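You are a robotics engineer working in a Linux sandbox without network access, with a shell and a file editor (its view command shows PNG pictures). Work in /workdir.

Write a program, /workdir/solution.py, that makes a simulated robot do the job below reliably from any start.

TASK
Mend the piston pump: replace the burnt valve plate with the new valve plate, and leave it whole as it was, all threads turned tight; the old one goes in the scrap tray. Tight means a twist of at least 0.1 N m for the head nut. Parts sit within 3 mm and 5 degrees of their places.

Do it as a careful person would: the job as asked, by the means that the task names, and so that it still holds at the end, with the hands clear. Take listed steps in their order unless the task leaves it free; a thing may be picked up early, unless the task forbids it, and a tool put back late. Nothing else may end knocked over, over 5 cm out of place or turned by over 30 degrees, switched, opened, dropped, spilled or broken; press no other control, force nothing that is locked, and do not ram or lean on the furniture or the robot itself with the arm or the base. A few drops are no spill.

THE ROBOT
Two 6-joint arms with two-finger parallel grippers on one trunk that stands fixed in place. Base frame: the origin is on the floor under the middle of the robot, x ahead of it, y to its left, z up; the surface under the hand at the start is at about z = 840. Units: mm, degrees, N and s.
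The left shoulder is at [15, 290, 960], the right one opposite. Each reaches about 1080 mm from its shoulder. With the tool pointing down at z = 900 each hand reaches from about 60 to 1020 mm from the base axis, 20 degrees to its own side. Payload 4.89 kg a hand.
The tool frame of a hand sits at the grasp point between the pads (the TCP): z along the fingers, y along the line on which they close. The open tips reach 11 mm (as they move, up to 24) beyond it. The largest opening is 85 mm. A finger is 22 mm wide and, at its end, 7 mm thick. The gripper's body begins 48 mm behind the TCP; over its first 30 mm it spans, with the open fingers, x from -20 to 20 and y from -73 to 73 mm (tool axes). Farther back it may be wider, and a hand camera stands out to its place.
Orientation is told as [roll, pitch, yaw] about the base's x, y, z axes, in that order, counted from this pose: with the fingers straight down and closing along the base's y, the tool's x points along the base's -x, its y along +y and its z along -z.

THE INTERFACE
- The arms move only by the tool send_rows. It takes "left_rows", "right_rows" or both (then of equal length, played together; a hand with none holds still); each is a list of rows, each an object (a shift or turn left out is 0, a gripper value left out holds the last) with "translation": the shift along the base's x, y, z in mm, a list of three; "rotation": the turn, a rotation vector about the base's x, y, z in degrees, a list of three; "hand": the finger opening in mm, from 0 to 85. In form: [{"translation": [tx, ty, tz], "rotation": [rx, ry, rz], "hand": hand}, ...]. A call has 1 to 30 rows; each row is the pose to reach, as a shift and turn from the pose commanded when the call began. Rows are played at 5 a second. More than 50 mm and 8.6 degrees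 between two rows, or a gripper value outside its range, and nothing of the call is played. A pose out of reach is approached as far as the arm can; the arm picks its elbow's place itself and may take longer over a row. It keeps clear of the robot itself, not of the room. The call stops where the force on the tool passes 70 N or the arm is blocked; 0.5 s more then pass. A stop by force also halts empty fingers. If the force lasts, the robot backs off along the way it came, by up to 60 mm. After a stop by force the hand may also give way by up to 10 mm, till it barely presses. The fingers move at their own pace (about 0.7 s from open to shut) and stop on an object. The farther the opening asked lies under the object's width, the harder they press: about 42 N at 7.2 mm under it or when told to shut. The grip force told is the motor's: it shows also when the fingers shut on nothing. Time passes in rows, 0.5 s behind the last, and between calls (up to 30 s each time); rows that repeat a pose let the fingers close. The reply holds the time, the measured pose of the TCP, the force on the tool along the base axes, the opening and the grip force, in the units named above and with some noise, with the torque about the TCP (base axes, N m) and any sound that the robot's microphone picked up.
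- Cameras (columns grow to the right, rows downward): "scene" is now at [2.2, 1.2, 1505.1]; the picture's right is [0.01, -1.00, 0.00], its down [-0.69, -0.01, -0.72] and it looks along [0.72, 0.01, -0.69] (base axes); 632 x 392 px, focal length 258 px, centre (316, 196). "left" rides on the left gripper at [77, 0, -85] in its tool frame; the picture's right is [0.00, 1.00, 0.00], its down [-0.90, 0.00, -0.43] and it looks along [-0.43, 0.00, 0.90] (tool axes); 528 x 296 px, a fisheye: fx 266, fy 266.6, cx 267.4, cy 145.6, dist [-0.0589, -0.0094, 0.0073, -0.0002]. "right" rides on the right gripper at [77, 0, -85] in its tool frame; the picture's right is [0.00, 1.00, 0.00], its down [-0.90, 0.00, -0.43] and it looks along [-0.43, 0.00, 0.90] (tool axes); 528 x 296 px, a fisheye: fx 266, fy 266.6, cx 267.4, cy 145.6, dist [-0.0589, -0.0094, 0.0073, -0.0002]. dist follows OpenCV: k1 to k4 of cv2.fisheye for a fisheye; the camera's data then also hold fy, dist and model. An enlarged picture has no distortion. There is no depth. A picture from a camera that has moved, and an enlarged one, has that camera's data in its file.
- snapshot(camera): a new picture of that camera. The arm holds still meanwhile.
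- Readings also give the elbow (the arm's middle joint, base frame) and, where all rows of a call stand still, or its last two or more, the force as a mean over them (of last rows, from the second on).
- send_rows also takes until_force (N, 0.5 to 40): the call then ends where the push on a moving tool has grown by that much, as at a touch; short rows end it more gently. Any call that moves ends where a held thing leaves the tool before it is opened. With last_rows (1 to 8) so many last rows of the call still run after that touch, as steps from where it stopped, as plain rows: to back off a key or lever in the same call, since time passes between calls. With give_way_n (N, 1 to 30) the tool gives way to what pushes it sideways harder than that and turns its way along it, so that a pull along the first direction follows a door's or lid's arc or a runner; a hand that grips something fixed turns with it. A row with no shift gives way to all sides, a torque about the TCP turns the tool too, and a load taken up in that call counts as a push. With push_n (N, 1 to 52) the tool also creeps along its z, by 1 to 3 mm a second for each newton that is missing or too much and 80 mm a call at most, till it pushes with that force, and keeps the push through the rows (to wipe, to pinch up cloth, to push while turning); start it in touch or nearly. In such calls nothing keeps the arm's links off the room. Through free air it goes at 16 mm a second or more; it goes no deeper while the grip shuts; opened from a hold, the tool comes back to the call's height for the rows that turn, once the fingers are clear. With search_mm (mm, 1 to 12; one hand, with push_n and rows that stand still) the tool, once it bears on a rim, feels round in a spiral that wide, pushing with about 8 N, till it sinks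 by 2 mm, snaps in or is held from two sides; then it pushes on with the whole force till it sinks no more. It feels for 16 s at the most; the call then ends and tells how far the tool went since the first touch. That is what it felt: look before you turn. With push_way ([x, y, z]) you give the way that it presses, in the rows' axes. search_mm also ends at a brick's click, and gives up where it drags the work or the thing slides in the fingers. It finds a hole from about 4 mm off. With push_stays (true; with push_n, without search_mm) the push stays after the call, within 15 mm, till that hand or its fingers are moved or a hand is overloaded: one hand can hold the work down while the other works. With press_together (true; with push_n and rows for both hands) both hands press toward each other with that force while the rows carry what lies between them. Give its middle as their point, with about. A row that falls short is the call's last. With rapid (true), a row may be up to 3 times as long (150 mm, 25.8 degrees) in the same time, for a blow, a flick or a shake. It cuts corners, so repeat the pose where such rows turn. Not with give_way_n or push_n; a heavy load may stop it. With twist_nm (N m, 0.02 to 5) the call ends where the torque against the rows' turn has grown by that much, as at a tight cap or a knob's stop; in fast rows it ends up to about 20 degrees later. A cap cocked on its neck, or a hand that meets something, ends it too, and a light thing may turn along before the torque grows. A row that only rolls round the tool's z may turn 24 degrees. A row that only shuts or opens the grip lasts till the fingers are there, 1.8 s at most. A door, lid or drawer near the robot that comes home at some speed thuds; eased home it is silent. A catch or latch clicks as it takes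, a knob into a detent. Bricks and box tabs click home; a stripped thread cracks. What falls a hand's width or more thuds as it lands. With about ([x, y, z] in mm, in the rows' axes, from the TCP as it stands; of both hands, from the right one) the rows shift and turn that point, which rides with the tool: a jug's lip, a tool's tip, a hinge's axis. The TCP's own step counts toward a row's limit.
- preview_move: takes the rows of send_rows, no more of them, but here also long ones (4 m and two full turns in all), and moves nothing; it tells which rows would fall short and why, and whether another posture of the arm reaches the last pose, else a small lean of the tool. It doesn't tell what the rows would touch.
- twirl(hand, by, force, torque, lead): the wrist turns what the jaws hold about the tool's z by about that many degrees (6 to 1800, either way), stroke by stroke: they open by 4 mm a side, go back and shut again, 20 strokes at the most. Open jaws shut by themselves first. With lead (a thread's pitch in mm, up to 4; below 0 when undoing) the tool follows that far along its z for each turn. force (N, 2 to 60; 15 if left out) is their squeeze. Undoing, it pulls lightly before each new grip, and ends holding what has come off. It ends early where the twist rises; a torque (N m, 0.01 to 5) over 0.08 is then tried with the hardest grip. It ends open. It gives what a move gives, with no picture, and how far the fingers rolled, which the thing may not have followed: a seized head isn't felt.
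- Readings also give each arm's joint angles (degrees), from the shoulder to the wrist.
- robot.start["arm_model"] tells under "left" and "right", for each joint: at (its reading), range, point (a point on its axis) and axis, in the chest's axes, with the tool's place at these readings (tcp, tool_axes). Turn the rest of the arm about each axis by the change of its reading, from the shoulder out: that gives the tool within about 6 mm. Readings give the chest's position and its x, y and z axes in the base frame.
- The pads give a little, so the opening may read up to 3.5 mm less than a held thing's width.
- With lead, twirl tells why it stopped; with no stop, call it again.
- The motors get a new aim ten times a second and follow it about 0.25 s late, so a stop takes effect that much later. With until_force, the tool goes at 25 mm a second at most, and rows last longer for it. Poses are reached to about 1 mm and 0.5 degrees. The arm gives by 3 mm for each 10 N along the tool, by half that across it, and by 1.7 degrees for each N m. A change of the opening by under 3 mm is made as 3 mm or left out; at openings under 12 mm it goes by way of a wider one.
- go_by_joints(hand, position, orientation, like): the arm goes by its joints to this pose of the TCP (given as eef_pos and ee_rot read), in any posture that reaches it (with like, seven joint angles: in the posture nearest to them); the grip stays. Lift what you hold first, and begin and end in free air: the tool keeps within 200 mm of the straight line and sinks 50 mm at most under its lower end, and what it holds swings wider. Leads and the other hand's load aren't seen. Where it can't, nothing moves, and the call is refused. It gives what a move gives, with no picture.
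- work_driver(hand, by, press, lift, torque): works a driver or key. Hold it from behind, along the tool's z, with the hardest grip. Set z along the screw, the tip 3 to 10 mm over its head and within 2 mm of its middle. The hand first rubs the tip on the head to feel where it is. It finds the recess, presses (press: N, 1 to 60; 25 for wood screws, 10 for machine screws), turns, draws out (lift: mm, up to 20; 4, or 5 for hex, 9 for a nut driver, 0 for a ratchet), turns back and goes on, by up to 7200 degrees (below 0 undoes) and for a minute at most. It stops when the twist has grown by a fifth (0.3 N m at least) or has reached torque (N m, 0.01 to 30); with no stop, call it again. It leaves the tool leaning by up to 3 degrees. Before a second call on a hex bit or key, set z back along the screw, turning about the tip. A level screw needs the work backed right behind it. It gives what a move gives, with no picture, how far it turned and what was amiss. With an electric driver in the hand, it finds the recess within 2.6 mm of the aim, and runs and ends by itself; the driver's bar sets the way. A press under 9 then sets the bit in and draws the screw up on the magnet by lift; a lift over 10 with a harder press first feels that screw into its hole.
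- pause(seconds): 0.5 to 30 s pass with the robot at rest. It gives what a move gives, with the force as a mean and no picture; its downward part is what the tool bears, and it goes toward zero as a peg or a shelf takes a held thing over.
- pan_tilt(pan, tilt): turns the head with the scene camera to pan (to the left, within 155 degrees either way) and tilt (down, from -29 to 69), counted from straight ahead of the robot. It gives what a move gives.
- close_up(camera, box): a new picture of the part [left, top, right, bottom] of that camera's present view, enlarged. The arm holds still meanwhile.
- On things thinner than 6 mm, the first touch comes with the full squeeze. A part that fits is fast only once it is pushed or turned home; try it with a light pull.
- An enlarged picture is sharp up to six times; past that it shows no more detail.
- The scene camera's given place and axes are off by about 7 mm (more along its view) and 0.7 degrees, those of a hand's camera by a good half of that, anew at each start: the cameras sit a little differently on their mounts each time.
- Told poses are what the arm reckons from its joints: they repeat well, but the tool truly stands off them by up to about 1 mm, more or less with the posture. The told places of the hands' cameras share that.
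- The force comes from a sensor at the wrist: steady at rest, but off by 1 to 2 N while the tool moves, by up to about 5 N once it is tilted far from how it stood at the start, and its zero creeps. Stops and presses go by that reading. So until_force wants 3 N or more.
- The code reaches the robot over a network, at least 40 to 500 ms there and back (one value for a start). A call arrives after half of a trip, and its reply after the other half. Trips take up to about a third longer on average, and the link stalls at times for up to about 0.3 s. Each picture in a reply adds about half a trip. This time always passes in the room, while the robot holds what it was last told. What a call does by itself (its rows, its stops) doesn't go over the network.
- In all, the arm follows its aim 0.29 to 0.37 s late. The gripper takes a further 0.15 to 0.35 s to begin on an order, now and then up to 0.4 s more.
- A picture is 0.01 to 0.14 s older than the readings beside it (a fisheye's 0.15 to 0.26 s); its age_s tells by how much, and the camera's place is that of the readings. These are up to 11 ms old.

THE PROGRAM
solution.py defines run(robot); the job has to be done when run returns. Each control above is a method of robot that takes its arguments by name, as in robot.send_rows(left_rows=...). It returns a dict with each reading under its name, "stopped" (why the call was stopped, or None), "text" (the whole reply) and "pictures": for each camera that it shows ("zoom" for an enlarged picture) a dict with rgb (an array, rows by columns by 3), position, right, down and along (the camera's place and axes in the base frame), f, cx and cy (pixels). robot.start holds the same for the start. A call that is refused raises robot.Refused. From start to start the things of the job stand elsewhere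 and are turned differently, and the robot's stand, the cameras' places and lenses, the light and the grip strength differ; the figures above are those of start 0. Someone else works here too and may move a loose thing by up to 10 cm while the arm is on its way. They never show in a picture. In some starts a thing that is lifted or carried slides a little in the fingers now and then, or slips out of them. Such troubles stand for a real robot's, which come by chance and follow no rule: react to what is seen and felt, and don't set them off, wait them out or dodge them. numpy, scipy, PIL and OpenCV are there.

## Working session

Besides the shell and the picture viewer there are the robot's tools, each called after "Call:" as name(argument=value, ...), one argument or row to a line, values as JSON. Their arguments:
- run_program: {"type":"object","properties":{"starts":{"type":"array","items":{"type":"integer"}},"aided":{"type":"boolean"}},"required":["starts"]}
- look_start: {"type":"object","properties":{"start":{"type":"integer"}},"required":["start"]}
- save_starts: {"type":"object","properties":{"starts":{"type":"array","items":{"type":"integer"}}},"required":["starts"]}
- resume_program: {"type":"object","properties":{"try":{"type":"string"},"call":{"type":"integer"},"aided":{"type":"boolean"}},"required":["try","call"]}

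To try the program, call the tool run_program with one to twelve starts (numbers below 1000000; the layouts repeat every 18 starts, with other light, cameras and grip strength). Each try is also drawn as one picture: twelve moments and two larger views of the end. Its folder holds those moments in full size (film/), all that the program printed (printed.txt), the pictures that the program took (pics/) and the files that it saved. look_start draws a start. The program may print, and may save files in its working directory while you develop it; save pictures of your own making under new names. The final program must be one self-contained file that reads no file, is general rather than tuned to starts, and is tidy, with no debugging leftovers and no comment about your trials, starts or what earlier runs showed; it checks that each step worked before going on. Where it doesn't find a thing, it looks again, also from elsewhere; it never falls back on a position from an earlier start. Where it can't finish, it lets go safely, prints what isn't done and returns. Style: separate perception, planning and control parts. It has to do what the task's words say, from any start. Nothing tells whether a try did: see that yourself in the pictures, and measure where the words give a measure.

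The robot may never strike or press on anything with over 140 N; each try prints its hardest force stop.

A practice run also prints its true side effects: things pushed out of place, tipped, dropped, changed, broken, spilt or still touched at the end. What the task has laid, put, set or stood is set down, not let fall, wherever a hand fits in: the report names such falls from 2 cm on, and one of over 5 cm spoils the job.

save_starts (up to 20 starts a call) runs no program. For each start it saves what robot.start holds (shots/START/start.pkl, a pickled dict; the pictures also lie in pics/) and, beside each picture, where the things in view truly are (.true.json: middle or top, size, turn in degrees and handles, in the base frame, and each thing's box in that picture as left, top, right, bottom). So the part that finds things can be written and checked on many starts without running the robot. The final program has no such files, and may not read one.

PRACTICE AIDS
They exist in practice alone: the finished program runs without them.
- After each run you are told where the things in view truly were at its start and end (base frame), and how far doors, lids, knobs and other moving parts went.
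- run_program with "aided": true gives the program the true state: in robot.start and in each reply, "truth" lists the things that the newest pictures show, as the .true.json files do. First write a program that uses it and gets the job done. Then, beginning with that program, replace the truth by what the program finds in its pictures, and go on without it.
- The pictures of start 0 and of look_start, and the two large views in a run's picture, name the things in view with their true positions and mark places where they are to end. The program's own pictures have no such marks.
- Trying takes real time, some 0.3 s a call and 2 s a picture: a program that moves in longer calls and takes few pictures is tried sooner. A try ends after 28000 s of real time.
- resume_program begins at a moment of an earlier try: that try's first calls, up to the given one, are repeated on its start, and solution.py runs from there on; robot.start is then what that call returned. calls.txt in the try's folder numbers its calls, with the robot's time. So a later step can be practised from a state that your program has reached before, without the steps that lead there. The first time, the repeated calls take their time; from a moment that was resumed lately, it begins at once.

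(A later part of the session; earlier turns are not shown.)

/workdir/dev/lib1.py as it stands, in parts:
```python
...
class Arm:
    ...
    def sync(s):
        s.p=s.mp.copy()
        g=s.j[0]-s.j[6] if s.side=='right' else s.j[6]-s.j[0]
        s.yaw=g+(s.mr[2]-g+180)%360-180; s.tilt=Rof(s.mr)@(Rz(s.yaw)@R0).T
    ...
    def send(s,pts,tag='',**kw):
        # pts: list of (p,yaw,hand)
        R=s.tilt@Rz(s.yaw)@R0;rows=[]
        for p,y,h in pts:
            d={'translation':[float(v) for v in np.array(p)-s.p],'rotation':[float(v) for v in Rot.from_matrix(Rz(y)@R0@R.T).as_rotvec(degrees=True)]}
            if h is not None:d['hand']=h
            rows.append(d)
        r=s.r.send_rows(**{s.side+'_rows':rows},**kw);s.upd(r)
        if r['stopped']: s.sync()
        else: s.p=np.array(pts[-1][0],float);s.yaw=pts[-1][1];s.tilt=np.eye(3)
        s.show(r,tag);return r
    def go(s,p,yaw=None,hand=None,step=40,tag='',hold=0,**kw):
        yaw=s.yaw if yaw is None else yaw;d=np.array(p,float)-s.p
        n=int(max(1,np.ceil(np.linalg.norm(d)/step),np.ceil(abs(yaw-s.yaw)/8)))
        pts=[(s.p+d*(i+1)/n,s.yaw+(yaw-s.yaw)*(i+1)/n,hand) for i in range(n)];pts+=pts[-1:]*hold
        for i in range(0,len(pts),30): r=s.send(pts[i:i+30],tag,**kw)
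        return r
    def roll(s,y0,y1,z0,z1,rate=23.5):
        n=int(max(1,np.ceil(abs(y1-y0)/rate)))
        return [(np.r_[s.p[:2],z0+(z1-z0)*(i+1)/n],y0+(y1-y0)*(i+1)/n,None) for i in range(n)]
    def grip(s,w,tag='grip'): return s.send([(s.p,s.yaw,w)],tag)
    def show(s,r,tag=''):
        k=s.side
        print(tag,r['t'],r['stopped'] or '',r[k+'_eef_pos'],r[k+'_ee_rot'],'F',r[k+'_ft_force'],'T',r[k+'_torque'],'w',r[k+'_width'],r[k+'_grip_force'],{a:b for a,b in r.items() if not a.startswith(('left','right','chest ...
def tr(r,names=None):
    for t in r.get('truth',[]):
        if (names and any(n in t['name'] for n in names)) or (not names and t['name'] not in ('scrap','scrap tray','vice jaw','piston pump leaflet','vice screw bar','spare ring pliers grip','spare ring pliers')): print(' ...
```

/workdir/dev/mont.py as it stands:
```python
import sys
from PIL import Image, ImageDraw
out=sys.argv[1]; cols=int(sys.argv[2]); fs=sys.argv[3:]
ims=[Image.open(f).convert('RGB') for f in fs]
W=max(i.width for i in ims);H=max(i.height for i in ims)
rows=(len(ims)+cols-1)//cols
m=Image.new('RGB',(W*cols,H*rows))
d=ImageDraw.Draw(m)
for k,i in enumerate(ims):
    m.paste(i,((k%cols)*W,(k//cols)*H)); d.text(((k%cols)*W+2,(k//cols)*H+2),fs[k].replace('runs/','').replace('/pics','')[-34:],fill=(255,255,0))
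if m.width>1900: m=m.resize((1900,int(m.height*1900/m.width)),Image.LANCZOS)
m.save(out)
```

Call:
run_program(
  starts=[0],
  aided=true,
)

```text
start 0: the program ran to its end; ended at 339 s after 107 calls; force stops 0; side effects: none; picture: runs/010_start0/film.png
truly, at the start (base frame, mm): valve plate middle [935.0, -65.0, 857.0], turned -164.0 degrees; pad head middle [725.0, -100.0, 1000.0], turned 180.0 degrees; head nut middle [697.0, -134.0, 1015.0], turned -180.0 degrees; head nut middle [753.0, -134.0, 1015.0], turned -180.0 degrees; head nut middle [691.0, -72.0, 1015.0], turned -180.0 degrees; scrap top [542.0, -25.0, 846.0], turned 180.0 degrees; scrap tray middle [542.0, -25.0, 856.0], turned 180.0 degrees; vice jaw middle [260.0, -90.0, 910.0], slid to 0.0 (shut 0.0, open 80.0); piston pump leaflet middle [760.0, -375.0, 947.0], turned 178.0 degrees
truly, at the end (base frame, mm): valve plate middle [935.0, -65.0, 857.0], turned -164.0 degrees; pad head middle [725.0, -100.0, 1000.0], turned -180.0 degrees; head nut middle [602.0, -178.0, 851.0], turned -90.0 degrees; head nut middle [753.0, -134.0, 1016.0], turned 119.0 degrees; head nut middle [520.0, -180.0, 851.0], turned -90.0 degrees; head nut middle [481.0, -180.0, 851.0], turned -90.0 degrees; burnt valve plate middle [725.0, -100.0, 983.0], turned 180.0 degrees; scrap top [542.0, -25.0, 846.0], turned 180.0 degrees; scrap tray middle [542.0, -25.0, 856.0], turned 180.0 degrees; piston pump leaflet middle [760.0, -375.0, 947.0], turned 178.0 degrees; vice jaw middle [260.0, -90.0, 910.0], slid to 0.0 (shut 0.0, open 80.0)
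truly, parts that move: vice jaw slides from 0 (shut) to 80 (open) mm: 0 at the start, 0 to 0 on the way, 0 at the end; spare ring pliers grip turns from 0 (shut) to 9 (open) degrees: -0 at the start, -0 to -0 on the way, -0 at the end; vice screw bar turns from 0 (shut) to 200 (open) degrees: 0 at the start, 0 to 0 on the way, 0 at the end
-90.0, 0, [842.0, 860.0]]
      ['head nut', [753.0, -134.0, 1016.0], [17.0, 17.0, 18.0], 119.0, 0, [1007.0, 1025.0]]
      ['head nut', [481.0, -180.0, 851.0], [17.0, 17.0, 18.0], -90.0, 0, [842.0, 860.0]]
      ['burnt valve plate', [725.0, -100.0, 983.0], [106.0, 106.0, 31.0], 180.0, 0, [968.0, 999.0]]
 323.2  [499.6, -300.4, 1099.7] [-0.1, -0.2, -0.1] F [0.5, 0.9, 0.1] T [-0.12, 0.08, 0.0] w 0.0 33.0 
 325.1  [499.4, -300.1, 915.6] [-0.1, 0.0, 0.0] F [0.2, 0.6, 0.5] T [-0.09, 0.02, 0.0] w 0.0 32.5 
set 328.0  [500.0, -299.9, 890.2] [-0.1, -0.1, 0.0] F [-0.1, 0.5, 0.2] T [-0.07, -0.03, -0.01] w 0.0 32.8 
grip 329.8  [500.0, -299.9, 890.2] [-0.1, -0.1, 0.0] F [0.0, 0.4, 0.1] T [-0.06, 0.0, 0.0] w 44.9 0.0 
 331.7  [499.5, -300.1, 1080.5] [-0.1, -0.2, 0.0] F [-0.2, 0.8, 0.1] T [-0.1, -0.03, -0.02] w 44.9 0.1 
 334.4  [749.6, -99.4, 1079.5] [-0.2, 0.0, 0.0] F [-0.3, 0.3, 0.2] T [-0.04, -0.07, 0.0] w 84.7 0.0 
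      ['valve plate', [935.0, -65.0, 857.0], [106.0, 106.0, 31.0], -164.0, 0, [842.0, 873.0]]
      ['pad head', [725.0, -100.0, 1000.0], [106.0, 106.0, 56.0], -180.0, 0, [972.0, 1028.0]]
      ['head nut', [602.0, -178.0, 851.0], [17.0, 17.0, 18.0], -90.0, 0, [842.0, 860.0]]
      ['head nut', [753.0, -134.0, 1016.0], [17.0, 17.0, 18.0], 119.0, 0, [1007.0, 1025.0]]
      ['head nut', [481.0, -180.0, 851.0], [17.0, 17.0, 18.0], -90.0, 0, [842.0, 860.0]]
 338.2  [724.9, -75.1, 1080.3] [-0.2, -0.1, 90.2] F [0.2, -0.2, 0.0] T [0.04, 0.01, -0.01] w 84.7 0.1 
      ['valve plate', [935.0, -65.0, 857.0], [106.0, 106.0, 31.0], -164.0, 0, [842.0, 873.0]]
      ['pad head', [725.0, -100.0, 1000.0], [106.0, 106.0, 56.0], -180.0, 0, [972.0, 1028.0]]
      ['head nut', [602.0, -178.0, 851.0], [17.0, 17.0, 18.0], -90.0, 0, [842.0, 860.0]]
      ['head nut', [753.0, -134.0, 1016.0], [17.0, 17.0, 18.0], 119.0, 0, [1007.0, 1025.0]]
      ['head nut', [481.0, -180.0, 851.0], [17.0, 17.0, 18.0], -90.0, 0, [842.0, 860.0]]
      ['valve plate', [935.0, -65.0, 857.0], [106.0, 106.0, 31.0], -164.0, 0, [842.0, 873.0]]
      ['pad head', [725.0, -100.0, 1000.0], [106.0, 106.0, 56.0], -180.0, 0, [972.0, 1028.0]]
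      ['head nut', [602.0, -178.0, 851.0], [17.0, 17.0, 18.0], -90.0, 0, [842.0, 860.0]]
      ['head nut', [753.0, -134.0, 1016.0], [17.0, 17.0, 18.0], 119.0, 0, [1007.0, 1025.0]]
      ['head nut', [481.0, -180.0, 851.0], [17.0, 17.0, 18.0], -90.0, 0, [842.0, 860.0]]
      ['burnt valve plate', [725.0, -100.0, 983.0], [106.0, 106.0, 31.0], 180.0, 0, [968.0, 999.0]]
```

```bash
cd /workdir; cat runs/010*/printed.txt | cut -c1-220;  python3 dev/mont.py pics/a.png 4 runs/010*/pics/*zoom.png
```

```text
 3.7  [759.8, -99.7, 1100.9] [0.0, 0.0, 0.0] F [0.2, 0.3, 0.0] T [-0.05, 0.01, 0.0] w 0.0 30.8 
 5.2  [760.1, -99.6, 1036.2] [0.0, 0.0, 0.0] F [-0.2, 0.4, 0.8] T [-0.06, -0.04, 0.01] w 0.0 30.7 
touch0 7.2 stopped in row 6 (right hand): the force on the tool changed by as much as was asked; the commanded pose now lies on the row's line, as far along as the tool got [760.4, -99.5, 1030.9] [0.0, 0.0, 0.0] F [-0.6,
 9.0  [759.3, -100.6, 1035.8] [0.0, 0.0, 0.0] F [0.5, 0.5, 0.0] T [-0.07, 0.07, 0.01] w 12.9 0.1 
touch13 10.9 stopped in row 5 (right hand): the force on the tool changed by as much as was asked; the commanded pose now lies on the row's line, as far along as the tool got [759.3, -100.7, 1031.2] [0.0, 0.0, 0.0] F [-0
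 13.6  [760.1, -98.5, 1069.5] [0.0, 0.0, 0.0] F [-0.9, 0.3, -0.2] T [-0.04, -0.13, -0.01] w 18.7 0.0 
 17.6  [696.9, -132.3, 1074.2] [0.1, 0.2, -119.9] F [-0.1, 0.6, 0.5] T [-0.08, 0.0, 0.0] w 18.7 0.0 
 19.1  [697.1, -132.1, 1042.2] [0.1, 0.2, -119.8] F [0.4, 0.4, 0.6] T [-0.07, 0.05, 0.0] w 18.7 0.0 
grip 20.7  [697.1, -132.1, 1042.3] [0.1, 0.1, -119.8] F [0.9, 0.3, 0.6] T [-0.06, -0.03, -0.03] w 12.9 41.9 
brk 21.8  [697.1, -132.1, 1042.3] [0.1, 0.1, -118.9] F [-0.6, 0.9, 1.0] T [-0.13, -0.06, -0.15] w 12.9 41.6 
brk 23.0  [697.1, -132.1, 1042.3] [0.1, 0.1, -117.0] F [-0.7, 0.7, 0.4] T [-0.11, -0.16, -0.13] w 12.9 41.9 
brk 24.1  [697.0, -132.0, 1042.3] [0.1, 0.1, -115.6] F [0.0, 0.5, 0.2] T [-0.07, -0.13, -0.1] w 12.9 41.8 
brk 25.2  [697.0, -132.0, 1042.3] [0.1, 0.1, -114.2] F [-1.5, 0.8, 0.8] T [-0.09, -0.17, -0.08] w 12.9 42.1 
brk 26.4  [696.9, -132.0, 1042.3] [0.1, 0.1, -112.7] F [-0.1, 0.3, 0.7] T [0.01, -0.04, -0.07] w 12.9 41.8 
brk 27.5  [696.9, -132.0, 1042.3] [0.2, 0.1, -111.1] F [-0.8, 0.4, 0.3] T [-0.06, -0.12, -0.03] w 12.9 41.5 
brk 28.6  [696.9, -132.0, 1042.3] [0.1, 0.1, -109.7] F [-0.8, -0.6, 1.1] T [0.1, 0.07, -0.02] w 12.9 41.7 
brk 29.8  [696.8, -132.0, 1042.3] [0.1, 0.1, -108.2] F [0.1, 0.7, 0.0] T [-0.06, 0.03, -0.01] w 12.9 41.6 
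stroke 33.5  [697.9, -133.6, 1043.4] [0.2, 0.2, 175.1] F [3.5, -1.3, -4.1] T [-0.01, 0.0, -0.01] w 12.9 41.8 
stroke 41.5  [697.7, -133.6, 1043.5] [0.2, -0.1, 175.3] F [3.3, -2.1, -4.2] T [-0.03, 0.0, -0.01] w 12.9 41.6 
stroke 49.8  [697.5, -133.5, 1043.2] [0.3, 0.2, 175.3] F [-0.6, -3.2, -3.4] T [-0.05, -0.08, -0.01] w 12.9 41.1 
stroke 58.0  [697.5, -133.5, 1043.3] [0.3, 0.0, 174.9] F [0.2, -2.2, -5.1] T [-0.02, -0.13, -0.01] w 12.9 41.4 
stroke 66.1  [697.5, -133.6, 1043.6] [0.2, 0.3, 175.0] F [-0.5, -2.1, -4.6] T [-0.05, -0.05, -0.01] w 12.9 41.9 
stroke 74.0  [697.8, -133.6, 1043.3] [0.3, 0.2, 175.2] F [2.9, -1.7, -4.5] T [-0.01, -0.21, -0.02] w 12.9 41.6 
stroke 82.2  [697.6, -133.6, 1043.4] [0.2, 0.3, 175.3] F [2.8, -1.3, -3.7] T [-0.12, -0.06, -0.01] w 12.9 42.4 
stroke 90.3  [696.6, -132.5, 1045.0] [0.2, 0.1, 174.9] F [0.0, 0.3, 0.2] T [-0.05, -0.01, -0.01] w 12.9 41.8 
total 2383.0
 91.7  [697.0, -132.5, 1074.4] [0.2, 0.1, 174.9] F [0.0, -0.2, -0.3] T [0.03, 0.0, 0.0] w 12.9 41.7 
      ['head nut', [696.0, -133.0, 1055.0], [17.0, 17.0, 18.0], 55.0, 0, [1045.0, 1064.0]]
      ['head nut', [753.0, -134.0, 1015.0], [17.0, 17.0, 18.0], -180.0, 0, [1006.0, 1024.0]]
      ['head nut', [691.0, -72.0, 1015.0], [17.0, 17.0, 18.0], -180.0, 0, [1006.0, 1024.0]]
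 96.8  [600.7, -179.0, 1073.9] [0.2, 0.0, 30.1] F [0.2, 1.1, -0.1] T [-0.18, 0.03, 0.01] w 12.9 41.4 
 98.8  [600.2, -178.8, 883.9] [0.2, 0.0, 30.2] F [-0.1, 0.9, -0.5] T [-0.13, -0.03, 0.02] w 12.9 42.1 
set 101.0 stopped in row 7 (right hand): the force on the tool changed by as much as was asked; the commanded pose now lies on the row's line, as far along as the tool got [600.6, -178.7, 870.6] [0.2, 0.0, 30.2] F [-0.1,
grip 102.8  [600.6, -178.5, 870.5] [-0.2, 0.2, 30.2] F [0.2, 0.6, 0.5] T [-0.09, 0.03, 0.0] w 25.2 0.0 
 104.2  [599.2, -180.7, 920.2] [-0.2, 0.2, 30.2] F [-0.1, 0.1, -0.2] T [-0.03, -0.01, -0.02] w 25.2 0.1 
      ['head nut', [602.0, -178.0, 851.0], [17.0, 17.0, 18.0], -90.0, 0, [842.0, 860.0]]
      ['head nut', [753.0, -134.0, 1015.0], [17.0, 17.0, 18.0], -180.0, 0, [1006.0, 1024.0]]
      ['head nut', [691.0, -72.0, 1015.0], [17.0, 17.0, 18.0], -180.0, 0, [1006.0, 1024.0]]
 106.3  [599.7, -180.6, 1075.4] [-0.2, 0.2, 30.2] F [-0.3, 0.1, -0.5] T [-0.03, -0.04, 0.0] w 25.2 0.0 
 111.0  [752.8, -133.0, 1074.9] [-0.3, -0.3, -120.0] F [0.1, -0.3, 0.2] T [0.03, 0.01, -0.01] w 19.0 0.1 
 112.6  [752.6, -133.2, 1043.3] [-0.3, -0.3, -119.9] F [-0.1, 1.0, 0.3] T [-0.16, -0.03, 0.01] w 19.0 0.0 
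grip 114.1  [753.0, -133.5, 1043.6] [0.1, -0.1, -120.3] F [1.8, -0.7, 0.7] T [-0.04, -0.01, -0.02] w 12.9 41.8 
stroke 117.8  [753.0, -133.7, 1044.4] [-0.3, 0.1, 175.0] F [-0.2, 0.5, -2.4] T [-0.11, -0.02, -0.01] w 12.9 42.0 
total 295.0
 119.2 stopped in row 2 (right hand): the held thing left the tool; the commanded pose is now the measured one [753.5, -133.7, 1075.6] [-0.4, 0.2, 175.0] F [-0.3, 0.4, -0.6] T [-0.07, -0.06, 0.0] w 0.0 32.9 
      ['head nut', [602.0, -178.0, 851.0], [17.0, 17.0, 18.0], -90.0, 0, [842.0, 860.0]]
      ['head nut', [753.0, -134.0, 1016.0], [17.0, 17.0, 18.0], 116.0, 0, [1007.0, 1025.0]]
      ['head nut', [759.0, -72.0, 1015.0], [17.0, 17.0, 18.0], -180.0, 0, [1006.0, 1024.0]]
      ['head nut', [691.0, -72.0, 1015.0], [17.0, 17.0, 18.0], -180.0, 0, [1006.0, 1024.0]]
 124.3  [559.3, -180.2, 1075.0] [0.3, 0.1, 29.9] F [0.3, 0.7, 0.4] T [-0.1, 0.04, 0.01] w 0.0 32.3 
 126.3  [560.0, -179.9, 885.1] [0.2, 0.0, 30.0] F [0.0, 0.5, 0.5] T [-0.06, -0.01, 0.0] w 0.0 32.0 
set 128.9 stopped in row 9 (right hand): the force on the tool changed by as much as was asked; the commanded pose now lies on the row's line, as far along as the tool got [559.6, -180.0, 866.5] [0.2, 0.0, 30.0] F [-0.1,
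grip 130.7  [559.5, -180.0, 866.6] [-0.2, 0.2, 30.0] F [-0.1, 0.2, 0.4] T [-0.07, 0.01, 0.02] w 24.8 0.0 
 132.1  [559.4, -180.2, 920.0] [-0.2, 0.2, 30.0] F [-0.3, 0.9, 0.0] T [-0.13, -0.05, -0.01] w 24.8 0.0 
      ['head nut', [602.0, -178.0, 851.0], [17.0, 17.0, 18.0], -90.0, 0, [842.0, 860.0]]
      ['head nut', [753.0, -134.0, 1016.0], [17.0, 17.0, 18.0], 116.0, 0, [1007.0, 1025.0]]
      ['head nut', [691.0, -72.0, 1015.0], [17.0, 17.0, 18.0], -180.0, 0, [1006.0, 1024.0]]
 134.3  [559.7, -180.2, 1075.0] [-0.3, 0.1, 30.0] F [-0.3, 0.4, -0.5] T [-0.05, -0.06, -0.01] w 24.8 0.0 
 139.0  [758.6, -71.3, 1074.7] [0.1, -0.1, -120.1] F [0.0, 0.6, 0.4] T [-0.1, -0.02, 0.0] w 18.7 0.1 
 140.6  [758.6, -71.1, 1043.4] [0.1, 0.0, -119.9] F [0.0, 0.8, 0.1] T [-0.13, 0.01, 0.01] w 18.7 0.1 
grip 142.1  [758.7, -71.1, 1043.4] [0.1, 0.0, -119.9] F [0.6, 0.9, 0.6] T [-0.09, 0.06, 0.04] w 12.9 41.8 
stroke 145.8  [758.9, -71.8, 1044.2] [-0.2, 0.1, 174.8] F [-0.3, 0.6, -4.5] T [-0.12, -0.04, 0.0] w 12.9 41.9 
stroke 154.0  [758.6, -71.7, 1044.0] [-0.1, -0.1, 174.9] F [-0.4, 0.3, -4.8] T [-0.04, -0.04, -0.01] w 12.9 41.4 
stroke 162.1  [758.6, -71.7, 1044.3] [0.0, -0.1, 174.8] F [-0.3, 0.2, -4.4] T [-0.03, -0.04, -0.02] w 12.9 42.3 
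stroke 170.3  [758.7, -71.8, 1044.0] [-0.2, 0.1, 174.8] F [0.0, 1.1, -5.0] T [-0.14, -0.02, -0.02] w 12.9 41.6 
stroke 178.4  [758.7, -71.8, 1043.8] [-0.2, 0.0, 175.0] F [0.3, 0.4, -4.8] T [-0.05, 0.01, -0.01] w 12.9 41.9 
stroke 186.6  [758.8, -71.8, 1043.7] [-0.3, 0.0, 174.9] F [-0.5, 0.5, -4.8] T [-0.06, -0.07, -0.02] w 12.9 42.1 
stroke 194.9  [758.9, -71.7, 1043.9] [-0.1, 0.2, 175.1] F [-0.9, 0.6, -5.1] T [-0.11, -0.12, -0.02] w 12.9 41.4 
stroke 202.9  [758.4, -71.5, 1045.9] [-0.2, 0.1, 175.2] F [0.4, 0.6, -0.2] T [-0.08, 0.05, 0.0] w 12.9 41.9 
total 2395.0
 204.2  [758.4, -71.5, 1074.4] [-0.2, 0.0, 175.1] F [-0.5, 0.4, -0.7] T [-0.06, -0.07, -0.01] w 12.9 0.3 
      ['head nut', [602.0, -178.0, 851.0], [17.0, 17.0, 18.0], -90.0, 0, [842.0, 860.0]]
      ['head nut', [753.0, -134.0, 1016.0], [17.0, 17.0, 18.0], 116.0, 0, [1007.0, 1025.0]]
      ['head nut', [758.0, -71.0, 1054.0], [17.0, 17.0, 18.0], 55.0, 0, [1045.0, 1063.0]]
      ['head nut', [691.0, -72.0, 1015.0], [17.0, 17.0, 18.0], -180.0, 0, [1006.0, 1024.0]]
 209.3  [520.4, -180.2, 1074.5] [-0.3, 0.1, 30.1] F [0.7, 0.7, 0.0] T [-0.1, 0.1, 0.0] w 12.9 41.8 
 211.3  [519.7, -179.8, 884.9] [-0.3, 0.1, 30.2] F [0.0, -0.1, 0.0] T [0.01, -0.01, 0.01] w 12.9 41.5 
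set 213.5 stopped in row 7 (right hand): the force on the tool changed by as much as was asked; the commanded pose now lies on the row's line, as far along as the tool got [519.7, -180.0, 871.5] [-0.3, 0.1, 30.2] F [0.6,
grip 215.3  [519.6, -180.1, 871.5] [0.2, -0.1, 30.2] F [0.0, 0.9, 0.3] T [-0.14, 0.01, 0.01] w 25.2 0.1 
 216.7  [519.8, -180.1, 920.1] [0.1, -0.2, 30.2] F [-0.7, 0.4, 0.1] T [-0.06, -0.11, 0.0] w 25.2 0.1 
      ['head nut', [602.0, -178.0, 851.0], [17.0, 17.0, 18.0], -90.0, 0, [842.0, 860.0]]
      ['head nut', [753.0, -134.0, 1016.0], [17.0, 17.0, 18.0], 116.0, 0, [1007.0, 1025.0]]
      ['head nut', [520.0, -180.0, 851.0], [17.0, 17.0, 18.0], -90.0, 0, [842.0, 860.0]]
      ['head nut', [691.0, -72.0, 1015.0], [17.0, 17.0, 18.0], -180.0, 0, [1006.0, 1024.0]]
 218.8  [520.3, -180.1, 1075.4] [0.1, -0.2, 30.2] F [0.1, 0.7, 0.0] T [-0.11, 0.01, -0.01] w 25.2 0.1 
 223.5  [691.4, -71.9, 1075.1] [0.2, -0.2, -120.3] F [-0.7, 0.2, 0.4] T [-0.03, -0.11, 0.0] w 19.0 0.0 
 225.1  [691.5, -71.6, 1043.7] [0.2, -0.1, -120.2] F [0.4, 0.3, -0.5] T [-0.05, 0.05, 0.0] w 19.0 0.0 
grip 226.8  [691.2, -71.4, 1043.7] [0.2, -0.1, -120.2] F [-0.8, 0.5, 0.3] T [0.01, 0.08, 0.01] w 12.9 41.4 
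stroke 230.6  [691.4, -71.6, 1044.6] [0.1, -0.1, 174.8] F [0.0, 0.8, -4.4] T [-0.06, -0.05, 0.01] w 12.9 41.7 
stroke 238.7  [691.6, -71.6, 1044.6] [0.2, 0.1, 174.7] F [0.3, 0.1, -4.6] T [0.03, -0.02, 0.01] w 12.9 42.1 
stroke 246.7  [691.7, -71.6, 1044.2] [0.1, 0.2, 174.7] F [0.2, 1.0, -4.9] T [-0.09, -0.03, -0.01] w 12.9 41.6 
stroke 255.0  [691.5, -71.6, 1044.1] [0.2, -0.1, 174.6] F [0.0, 0.5, -4.5] T [0.0, -0.03, -0.02] w 12.9 41.7 
stroke 262.9  [691.6, -71.6, 1044.4] [0.2, 0.1, 174.6] F [-0.6, 1.0, -5.0] T [-0.06, -0.11, -0.02] w 12.9 41.8 
stroke 271.3  [691.6, -71.6, 1044.6] [0.2, 0.1, 174.7] F [0.2, 0.2, -4.4] T [-0.03, 0.0, -0.02] w 12.9 42.2 
stroke 279.4  [691.6, -71.6, 1044.6] [0.2, 0.0, 174.9] F [-0.1, 0.5, -4.6] T [-0.06, -0.06, -0.01] w 12.9 42.0 
stroke 287.6  [691.4, -71.7, 1046.0] [0.3, 0.1, 174.8] F [-0.9, 0.6, -0.2] T [-0.09, -0.14, 0.01] w 12.9 42.0 
total 2395.0
 288.9  [691.2, -71.5, 1075.0] [0.3, 0.1, 174.7] F [-0.4, 0.2, -0.3] T [-0.04, -0.07, -0.01] w 12.9 41.4 
      ['head nut', [602.0, -178.0, 851.0], [17.0, 17.0, 18.0], -90.0, 0, [842.0, 860.0]]
      ['head nut', [753.0, -134.0, 1016.0], [17.0, 17.0, 18.0], 116.0, 0, [1007.0, 1025.0]]
      ['head nut', [520.0, -180.0, 851.0], [17.0, 17.0, 18.0], -90.0, 0, [842.0, 860.0]]
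      ['head nut', [691.0, -72.0, 1054.0], [17.0, 17.0, 18.0], 55.0, 0, [1044.0, 1063.0]]
 294.1  [480.2, -180.0, 1074.7] [0.2, 0.0, 29.7] F [-0.2, 0.4, 0.2] T [-0.07, -0.04, 0.0] w 12.9 42.1 
 296.0  [480.1, -179.7, 885.7] [0.2, 0.0, 29.8] F [-0.1, 0.6, 0.6] T [-0.09, -0.03, 0.0] w 12.9 42.0 
set 298.3 stopped in row 7 (right hand): the force on the tool changed by as much as was asked; the commanded pose now lies on the row's line, as far along as the tool got [480.3, -179.8, 871.1] [0.2, 0.0, 29.7] F [-0.1,
grip 300.1  [480.2, -179.8, 871.1] [0.2, 0.0, 29.7] F [0.2, 0.6, 0.4] T [-0.09, 0.01, 0.0] w 25.2 0.0 
 301.4  [479.7, -180.1, 919.3] [0.2, 0.0, 29.7] F [-0.4, 0.3, -0.2] T [-0.06, -0.05, -0.02] w 25.2 0.1 
      ['head nut', [602.0, -178.0, 851.0], [17.0, 17.0, 18.0], -90.0, 0, [842.0, 860.0]]
      ['head nut', [753.0, -134.0, 1016.0], [17.0, 17.0, 18.0], 116.0, 0, [1007.0, 1025.0]]
      ['head nut', [520.0, -180.0, 851.0], [17.0, 17.0, 18.0], -90.0, 0, [842.0, 860.0]]
      ['head nut', [481.0, -180.0, 851.0], [17.0, 17.0, 18.0], -90.0, 0, [842.0, 860.0]]
 303.6  [479.8, -179.9, 1074.9] [0.2, -0.1, 29.7] F [-0.7, 0.8, -0.2] T [-0.11, -0.1, 0.0] w 25.2 0.1 
 306.1  [749.4, -100.2, 1079.1] [0.0, 0.1, 0.1] F [0.3, 0.4, -0.6] T [-0.05, 0.02, -0.01] w 25.2 0.2 
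      ['valve plate', [935.0, -65.0, 857.0], [106.0, 106.0, 31.0], -164.0, 0, [842.0, 873.0]]
      ['pad head', [725.0, -100.0, 1000.0], [106.0, 106.0, 56.0], 180.0, 0, [972.0, 1028.0]]
      ['head nut', [602.0, -178.0, 851.0], [17.0, 17.0, 18.0], -90.0, 0, [842.0, 860.0]]
      ['head nut', [753.0, -134.0, 1016.0], [17.0, 17.0, 18.0], 116.0, 0, [1007.0, 1025.0]]
      ['head nut', [481.0, -180.0, 851.0], [17.0, 17.0, 18.0], -90.0, 0, [842.0, 860.0]]
 309.8  [725.6, -99.6, 1079.9] [0.0, -0.2, 90.0] F [0.4, 0.4, 0.2] T [-0.06, 0.06, -0.01] w 40.1 0.0 
 311.6  [724.6, -100.4, 1032.2] [0.0, -0.2, 89.9] F [-0.1, 0.6, 0.3] T [-0.08, -0.03, -0.01] w 40.1 0.1 
grip 313.3  [724.5, -100.3, 1032.4] [0.0, -0.2, 89.9] F [-1.4, 0.1, 2.2] T [0.09, 0.2, 0.06] w 25.8 41.6 
 315.4  [725.1, -100.6, 1034.9] [0.6, -0.5, 90.0] F [0.0, -1.8, -22.1] T [0.13, 0.3, 0.07] w 25.8 41.6 
 317.6  [726.0, -100.5, 1047.2] [0.1, 0.0, 90.0] F [2.9, -1.8, -34.0] T [-0.08, 0.1, -0.01] w 25.8 42.0 
 319.0 stopped in row 3 (right hand): the held thing left the tool; the commanded pose is now the measured one [725.3, -99.8, 1079.8] [-0.2, -0.2, 90.0] F [-0.4, 0.8, 0.1] T [-0.11, -0.06, 0.0] w 0.0 32.3 
      ['valve plate', [935.0, -65.0, 857.0], [106.0, 106.0, 31.0], -164.0, 0, [842.0, 873.0]]
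      ['pad head', [725.0, -100.0, 1000.0], [106.0, 106.0, 56.0], -180.0, 0, [972.0, 1028.0]]
      ['head nut', [602.0, -178.0, 851.0], [17.0, 17.0, 18.0], -90.0, 0, [842.0, 860.0]]
      ['head nut', [753.0, -134.0, 1016.0], [17.0, 17.0, 18.0], 119.0, 0, [1007.0, 1025.0]]
      ['head nut', [481.0, -180.0, 851.0], [17.0, 17.0, 18.0], -90.0, 0, [842.0, 860.0]]
      ['burnt valve plate', [725.0, -100.0, 983.0], [106.0, 106.0, 31.0], 180.0, 0, [968.0, 999.0]]
      ['valve plate', [935.0, -65.0, 857.0], [106.0, 106.0, 31.0], -164.0, 0, [842.0, 873.0]]
      ['pad head', [725.0, -100.0, 1000.0], [106.0, 106.0, 56.0], -180.0, 0, [972.0, 1028.0]]
      ['head nut', [602.0, -178.0, 851.0], [17.0, 17.0, 18.0], -90.0, 0, [842.0, 860.0]]
      ['head nut', [753.0, -134.0, 1016.0], [17.0, 17.0, 18.0], 119.0, 0, [1007.0, 1025.0]]
      ['head nut', [481.0, -180.0, 851.0], [17.0, 17.0, 18.0], -90.0, 0, [842.0, 860.0]]
      ['burnt valve plate', [725.0, -100.0, 983.0], [106.0, 106.0, 31.0], 180.0, 0, [968.0, 999.0]]
 323.2  [499.6, -300.4, 1099.7] [-0.1, -0.2, -0.1] F [0.5, 0.9, 0.1] T [-0.12, 0.08, 0.0] w 0.0 33.0 
 325.1  [499.4, -300.1, 915.6] [-0.1, 0.0, 0.0] F [0.2, 0.6, 0.5] T [-0.09, 0.02, 0.0] w 0.0 32.5 
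set 328.0  [500.0, -299.9, 890.2] [-0.1, -0.1, 0.0] F [-0.1, 0.5, 0.2] T [-0.07, -0.03, -0.01] w 0.0 32.8 
grip 329.8  [500.0, -299.9, 890.2] [-0.1, -0.1, 0.0] F [0.0, 0.4, 0.1] T [-0.06, 0.0, 0.0] w 44.9 0.0 
 331.7  [499.5, -300.1, 1080.5] [-0.1, -0.2, 0.0] F [-0.2, 0.8, 0.1] T [-0.1, -0.03, -0.02] w 44.9 0.1 
 334.4  [749.6, -99.4, 1079.5] [-0.2, 0.0, 0.0] F [-0.3, 0.3, 0.2] T [-0.04, -0.07, 0.0] w 84.7 0.0 
      ['valve plate', [935.0, -65.0, 857.0], [106.0, 106.0, 31.0], -164.0, 0, [842.0, 873.0]]
      ['pad head', [725.0, -100.0, 1000.0], [106.0, 106.0, 56.0], -180.0, 0, [972.0, 1028.0]]
      ['head nut', [602.0, -178.0, 851.0], [17.0, 17.0, 18.0], -90.0, 0, [842.0, 860.0]]
      ['head nut', [753.0, -134.0, 1016.0], [17.0, 17.0, 18.0], 119.0, 0, [1007.0, 1025.0]]
      ['head nut', [481.0, -180.0, 851.0], [17.0, 17.0, 18.0], -90.0, 0, [842.0, 860.0]]
 338.2  [724.9, -75.1, 1080.3] [-0.2, -0.1, 90.2] F [0.2, -0.2, 0.0] T [0.04, 0.01, -0.01] w 84.7 0.1 
      ['valve plate', [935.0, -65.0, 857.0], [106.0, 106.0, 31.0], -164.0, 0, [842.0, 873.0]]
      ['pad head', [725.0, -100.0, 1000.0], [106.0, 106.0, 56.0], -180.0, 0, [972.0, 1028.0]]
      ['head nut', [602.0, -178.0, 851.0], [17.0, 17.0, 18.0], -90.0, 0, [842.0, 860.0]]
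      ['head nut', [753.0, -134.0, 1016.0], [17.0, 17.0, 18.0], 119.0, 0, [1007.0, 1025.0]]
      ['head nut', [481.0, -180.0, 851.0], [17.0, 17.0, 18.0], -90.0, 0, [842.0, 860.0]]
      ['valve plate', [935.0, -65.0, 857.0], [106.0, 106.0, 31.0], -164.0, 0, [842.0, 873.0]]
      ['pad head', [725.0, -100.0, 1000.0], [106.0, 106.0, 56.0], -180.0, 0, [972.0, 1028.0]]
      ['head nut', [602.0, -178.0, 851.0], [17.0, 17.0, 18.0], -90.0, 0, [842.0, 860.0]]
      ['head nut', [753.0, -134.0, 1016.0], [17.0, 17.0, 18.0], 119.0, 0, [1007.0, 1025.0]]
      ['head nut', [481.0, -180.0, 851.0], [17.0, 17.0, 18.0], -90.0, 0, [842.0, 860.0]]
      ['burnt valve plate', [725.0, -100.0, 983.0], [106.0, 106.0, 31.0], 180.0, 0, [968.0, 999.0]]
```

View /workdir/pics/a.png

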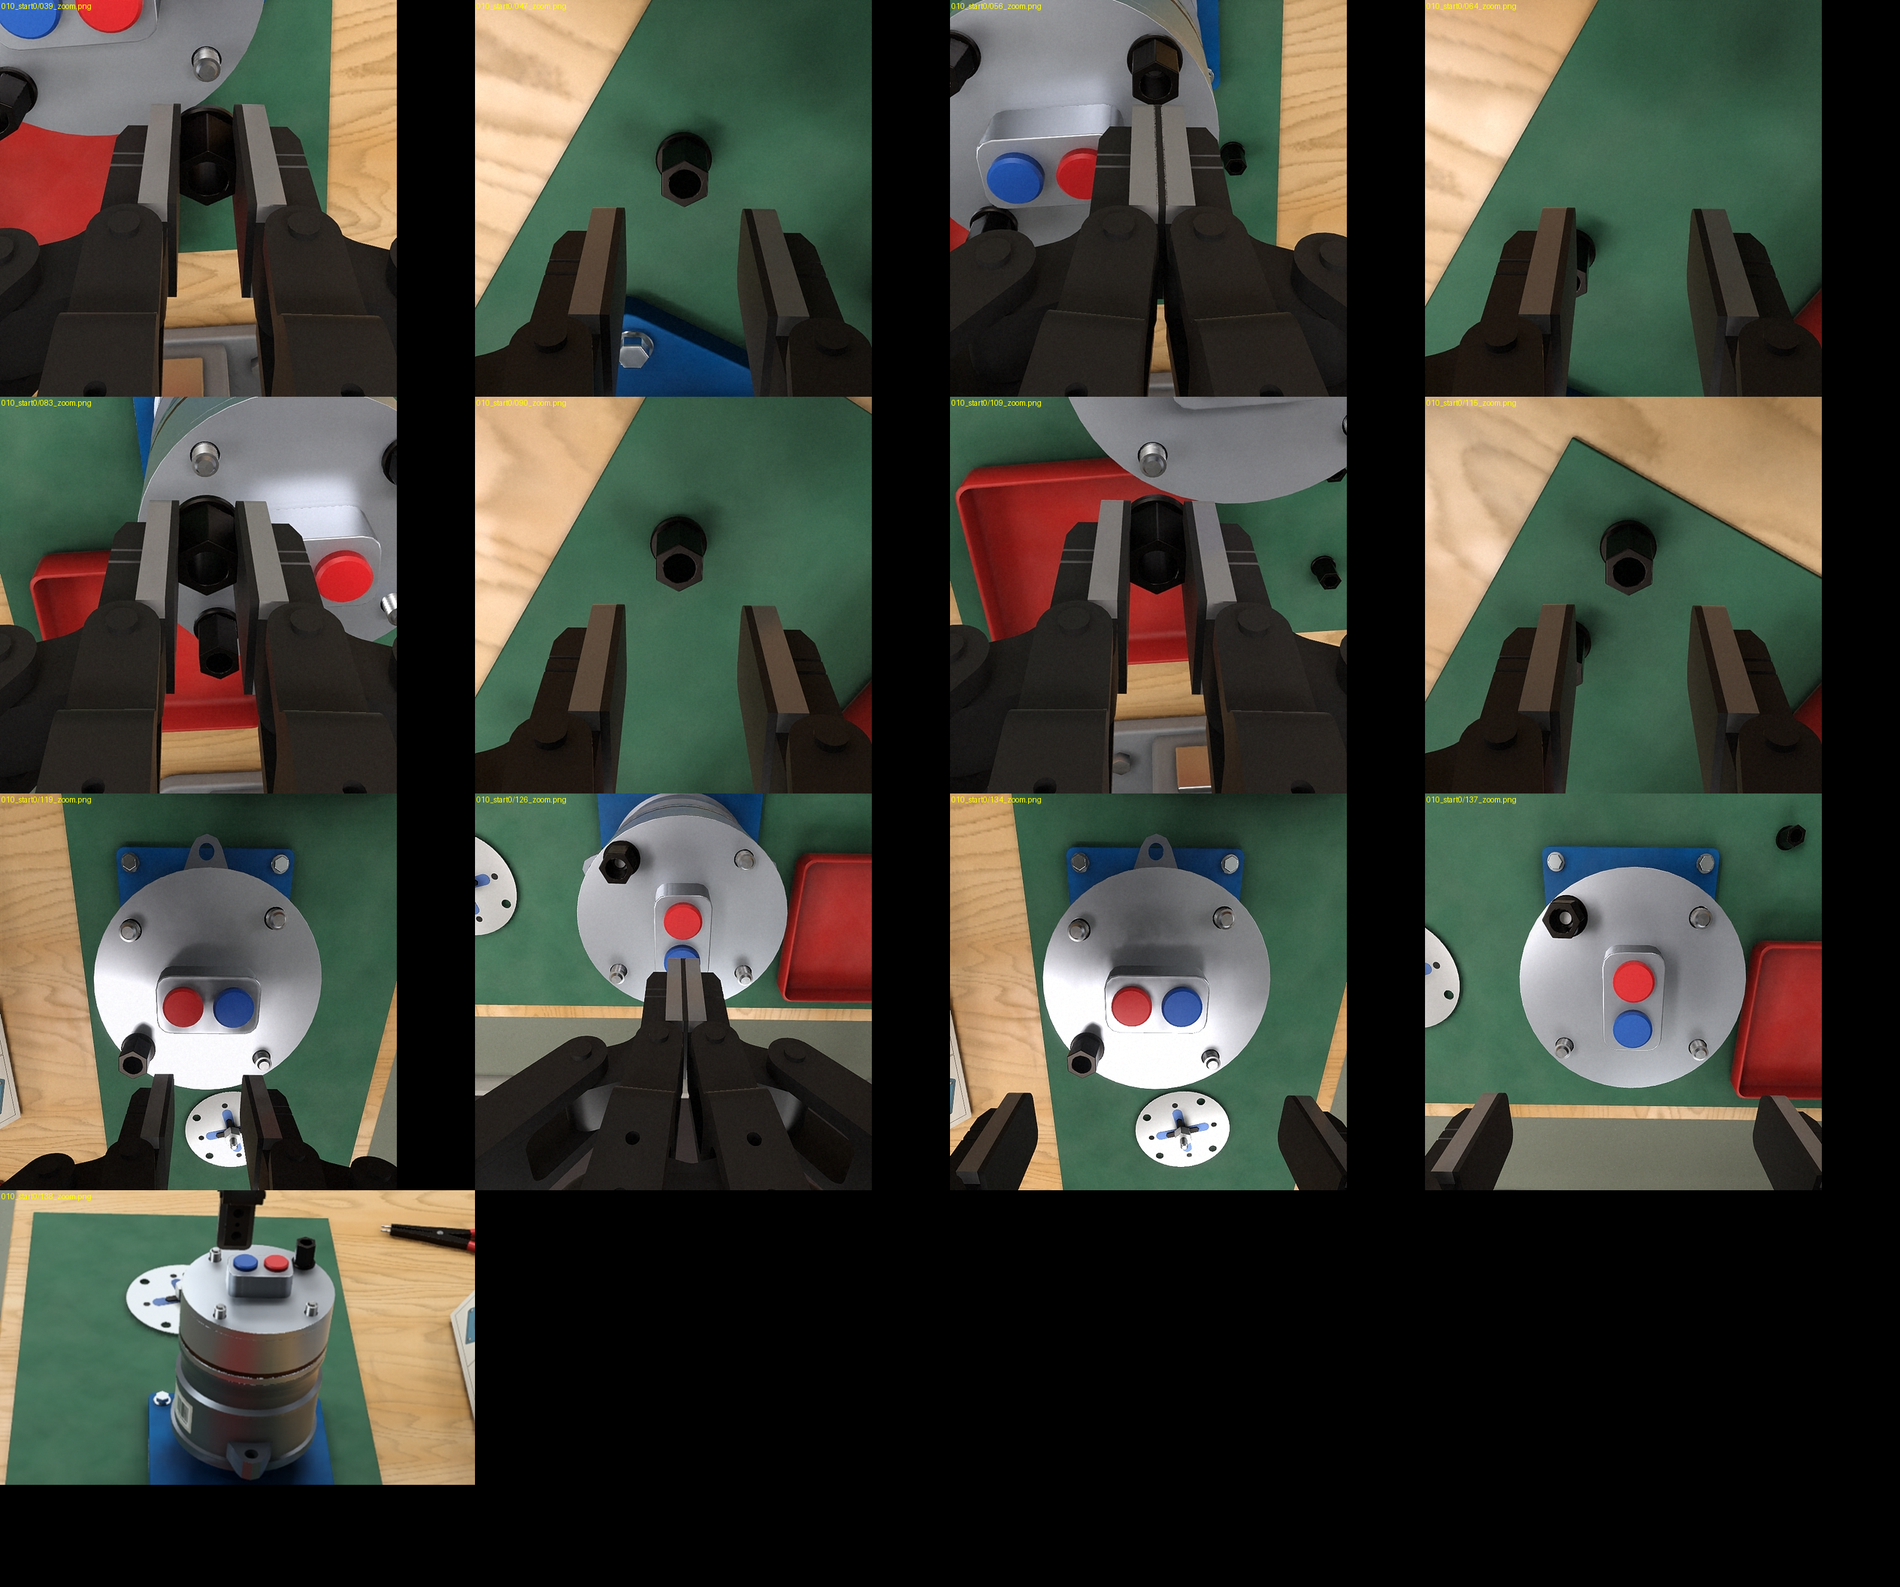

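```bash
cd /workdir; python3 - <<'EOF'
s=open('dev/lib1.py').read()
s=s.replace("""        if r['stopped']: s.sync()
""","""        if r['stopped'] and "row's line" in r['stopped']:
            P=np.array([s.p]+[p for p,y,h in pts]);Y=np.array([s.yaw]+[y for p,y,h in pts]);s.sync()
            t=np.linspace(0,len(pts),len(pts)*50+1);Pi=np.stack([np.interp(t,np.arange(len(P)),P[:,i]) for i in range(3)],1);Yi=np.interp(t,np.arange(len(P)),Y)
            k=(((Pi-s.p)**2).sum(1)+(Yi-s.yaw)**2).argmin();s.p=Pi[k];s.yaw=Yi[k];s.tilt=np.eye(3)
        elif r['stopped']: s.sync()
""")
s=s.replace("r['stopped'] or ''","(r['stopped'] or '')[:200].replace('the force on the tool changed by as much as was asked; the commanded pose now lies on the row\\'s line, as far along as the tool got','TOUCH')")
s=s.replace("""    def roll(""","""    def fine(s,p,yaw=None,hand=None,**kw):
        s.go(p,yaw,hand,**kw)
        e=s.mp-s.p
        if np.linalg.norm(e)>0.45 and np.linalg.norm(s.F)<3:
            s.p=s.p+0.8*e; s.go(np.array(p)+[0,0,3],tag='fix'); s.go(p,tag='fix')
    def roll(""")
open('dev/lib1.py','w').write(s)
EOF
cat dev/lib1.py > solution.py; cat >> solution.py <<'EOF'
def run(robot):
    a=Arm(robot,'right')
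    C=np.array([724.95,-99.8])
    for k,ang in ((1,310),):
        N=C+44*np.array([np.cos(np.radians(ang)),np.sin(np.radians(ang))])
        a.fine([*N,1075],-121,hand=19)
        Z=1043
        a.go([*N,Z],step=15)
        a.grip(0)
        tot=0
        for i in range(12):
            pts=[]
            if i: 
                pts+=[(np.r_[N,a.p[2]-3],a.yaw,None),(np.r_[N,a.p[2]-3],a.yaw,19)]+a.roll(a.yaw,a.yaw-300,a.p[2]-3,Z)+[(np.r_[N,Z],a.yaw-300,0)]
                y0=a.yaw-300
            else: y0=a.yaw
            dz=1.25*(175-y0)/360
            pts+=a.roll(y0,175,Z,Z+dz);pts+=[(np.r_[N,Z+dz+3],175,None)]
            a.send(pts,'stroke');tot+=175-y0
            if a.F[2]>-2.5: break
        a.go([*N,1075],step=15)
        P=[600-40*k,-180]
        a.go([*P,1075],30)
        a.go([*P,885])
        a.go([*P,860],until_force=4,step=3,tag='set')
        a.grip(25)
        a.go([*P,1075])
    a.fine([*C,1080],90,hand=40)
    a.go([*C,1033],step=15)
    a.grip(0)
    a.go([*C,1043],step=3,hold=2)
    a.go([*C,1060],step=5,hold=2)
    a.go([*C,1100],step=8,hold=2)
    tr(robot.close_up(camera='right',box=[150,60,385,295]),['head','plate'])
    P=[500,-300]
    a.go([*P,1100],0)
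    a.go([*P,915])
    a.go([*P,890],until_force=5,step=3,tag='set')
    a.grip(45)
    a.go([*P,1080])
    for yaw in (0,90):
        c,s=np.cos(np.radians(yaw)),np.sin(np.radians(yaw))
        a.go([725+25*c,-100+25*s,1060],yaw,hand=85)
        r=robot.close_up(camera='right',box=[150,0,385,235])
    tr(r)
    robot.close_up(camera='scene',box=[300,135,380,195])
    a.go(a.p)
EOF
tail -3 runs/010*/calls.txt
```

```text
105 338.2 s send_rows
106 338.5 s close_up
107 338.9 s close_up
```

Call:
resume_program(
  try="010_start0",
  call=105,
  aided=true,
)

```text
start 0: the program ran to its end; ended at 450 s after 36 calls; force stops 0; side effects: none; picture: runs/011_start0/film.png
truly, at the start (base frame, mm): valve plate middle [935.0, -65.0, 857.0], turned -164.0 degrees; pad head middle [725.0, -100.0, 1000.0], turned 180.0 degrees; head nut middle [697.0, -134.0, 1015.0], turned -180.0 degrees; head nut middle [753.0, -134.0, 1015.0], turned -180.0 degrees; head nut middle [691.0, -72.0, 1015.0], turned -180.0 degrees; scrap top [542.0, -25.0, 846.0], turned 180.0 degrees; scrap tray middle [542.0, -25.0, 856.0], turned 180.0 degrees; vice jaw middle [260.0, -90.0, 910.0], slid to 0.0 (shut 0.0, open 80.0); piston pump leaflet middle [760.0, -375.0, 947.0], turned 178.0 degrees
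truly, at the end (base frame, mm): valve plate middle [935.0, -65.0, 857.0], turned -164.0 degrees; oil baffle middle [725.0, -100.0, 992.0], turned 180.0 degrees; pad head middle [501.0, -301.0, 868.0], turned 90.0 degrees; head nut middle [602.0, -178.0, 851.0], turned -90.0 degrees; head nut middle [560.0, -180.0, 851.0], turned -90.0 degrees; head nut middle [520.0, -180.0, 851.0], turned -90.0 degrees; head nut middle [481.0, -180.0, 851.0], turned -90.0 degrees; burnt valve plate middle [725.0, -100.0, 983.0], turned 180.0 degrees; scrap top [542.0, -25.0, 846.0], turned 180.0 degrees; scrap tray middle [542.0, -25.0, 856.0], turned 180.0 degrees; piston pump leaflet middle [760.0, -375.0, 947.0], turned 178.0 degrees; vice jaw middle [260.0, -90.0, 910.0], slid to 0.0 (shut 0.0, open 80.0)
truly, parts that move: vice jaw slides from 0 (shut) to 80 (open) mm: 0 at the start, 0 to 0 on the way, 0 at the end; spare ring pliers grip turns from 0 (shut) to 9 (open) degrees: -0 at the start, -0 to -0 on the way, -0 at the end; vice screw bar turns from 0 (shut) to 200 (open) degrees: 0 at the start, 0 to 0 on the way, 0 at the end
6, 0.0] w 40.1 0.1 
grip 422.9  [724.9, -100.2, 1033.6] [0.0, 0.2, 89.8] F [0.1, 0.5, 0.7] T [0.17, 0.06, -0.02] w 25.8 41.8 
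 425.0  [725.1, -100.1, 1043.7] [0.0, 0.3, 89.8] F [0.3, 0.2, -5.9] T [-0.04, 0.03, -0.01] w 25.8 41.7 
 427.3  [725.5, -99.9, 1060.2] [0.1, 0.3, 89.8] F [-0.7, 0.5, -6.4] T [-0.09, -0.01, 0.02] w 25.8 42.1 
 429.6  [725.4, -99.8, 1100.2] [0.0, 0.3, 89.8] F [-0.1, 0.4, -6.3] T [-0.06, -0.02, -0.01] w 25.8 42.2 
      ['valve plate', [935.0, -65.0, 857.0], [106.0, 106.0, 31.0], -164.0, 0, [842.0, 873.0]]
      ['pad head', [726.0, -100.0, 1067.0], [106.0, 106.0, 56.0], 180.0, 0, [1038.0, 1095.0]]
      ['head nut', [602.0, -178.0, 851.0], [17.0, 17.0, 18.0], -90.0, 0, [842.0, 860.0]]
      ['head nut', [560.0, -180.0, 851.0], [17.0, 17.0, 18.0], -90.0, 0, [842.0, 860.0]]
      ['head nut', [481.0, -180.0, 851.0], [17.0, 17.0, 18.0], -90.0, 0, [842.0, 860.0]]
      ['burnt valve plate', [725.0, -100.0, 983.0], [106.0, 106.0, 31.0], 180.0, 0, [968.0, 999.0]]
 433.5  [500.0, -299.9, 1100.2] [0.3, 0.1, -0.4] F [0.3, 0.9, -5.3] T [-0.13, 0.05, 0.0] w 25.8 41.9 
 435.4  [499.6, -300.2, 915.9] [0.3, 0.1, -0.3] F [-0.1, 0.4, -5.2] T [-0.05, -0.03, 0.01] w 25.8 41.8 
set 437.6 stopped in row 7 (right hand): TOUCH [500.1, -300.5, 901.4] [0.3, 0.1, -0.3] F [-0.1, 0.8, -4.9] T [-0.13, -0.04, 0.01] w 25.8 41.6 
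grip 439.1  [500.1, -300.5, 901.4] [0.3, 0.1, -0.3] F [-0.4, 0.5, 0.1] T [-0.06, -0.05, 0.0] w 45.6 0.1 
 441.1  [499.3, -299.5, 1080.4] [0.3, 0.1, -0.3] F [-0.2, -0.2, -0.2] T [0.04, -0.04, -0.02] w 45.6 0.1 
 443.8  [750.0, -99.8, 1059.4] [0.2, 0.2, -0.3] F [-0.1, 0.2, 0.2] T [-0.02, -0.03, 0.0] w 85.3 0.0 
 447.6  [725.4, -74.9, 1060.7] [0.3, 0.2, 89.7] F [0.1, 0.6, -0.5] T [-0.08, -0.01, 0.0] w 85.3 0.0 
      ['valve plate', [935.0, -65.0, 857.0], [106.0, 106.0, 31.0], -164.0, 0, [842.0, 873.0]]
      ['oil baffle', [725.0, -100.0, 992.0], [44.0, 42.0, 11.0], 180.0, 0, [987.0, 998.0]]
      ['pad head', [501.0, -301.0, 868.0], [106.0, 106.0, 56.0], 90.0, 0, [840.0, 896.0]]
      ['head nut', [602.0, -178.0, 851.0], [17.0, 17.0, 18.0], -90.0, 0, [842.0, 860.0]]
      ['head nut', [560.0, -180.0, 851.0], [17.0, 17.0, 18.0], -90.0, 0, [842.0, 860.0]]
      ['head nut', [481.0, -180.0, 851.0], [17.0, 17.0, 18.0], -90.0, 0, [842.0, 860.0]]
      ['burnt valve plate', [725.0, -100.0, 983.0], [106.0, 106.0, 31.0], 180.0, 0, [968.0, 999.0]]
 449.5  [725.4, -74.8, 1060.6] [0.3, 0.2, 89.6] F [-0.3, 0.7, -0.4] T [-0.1, -0.07, -0.01] w 85.3 0.0
```

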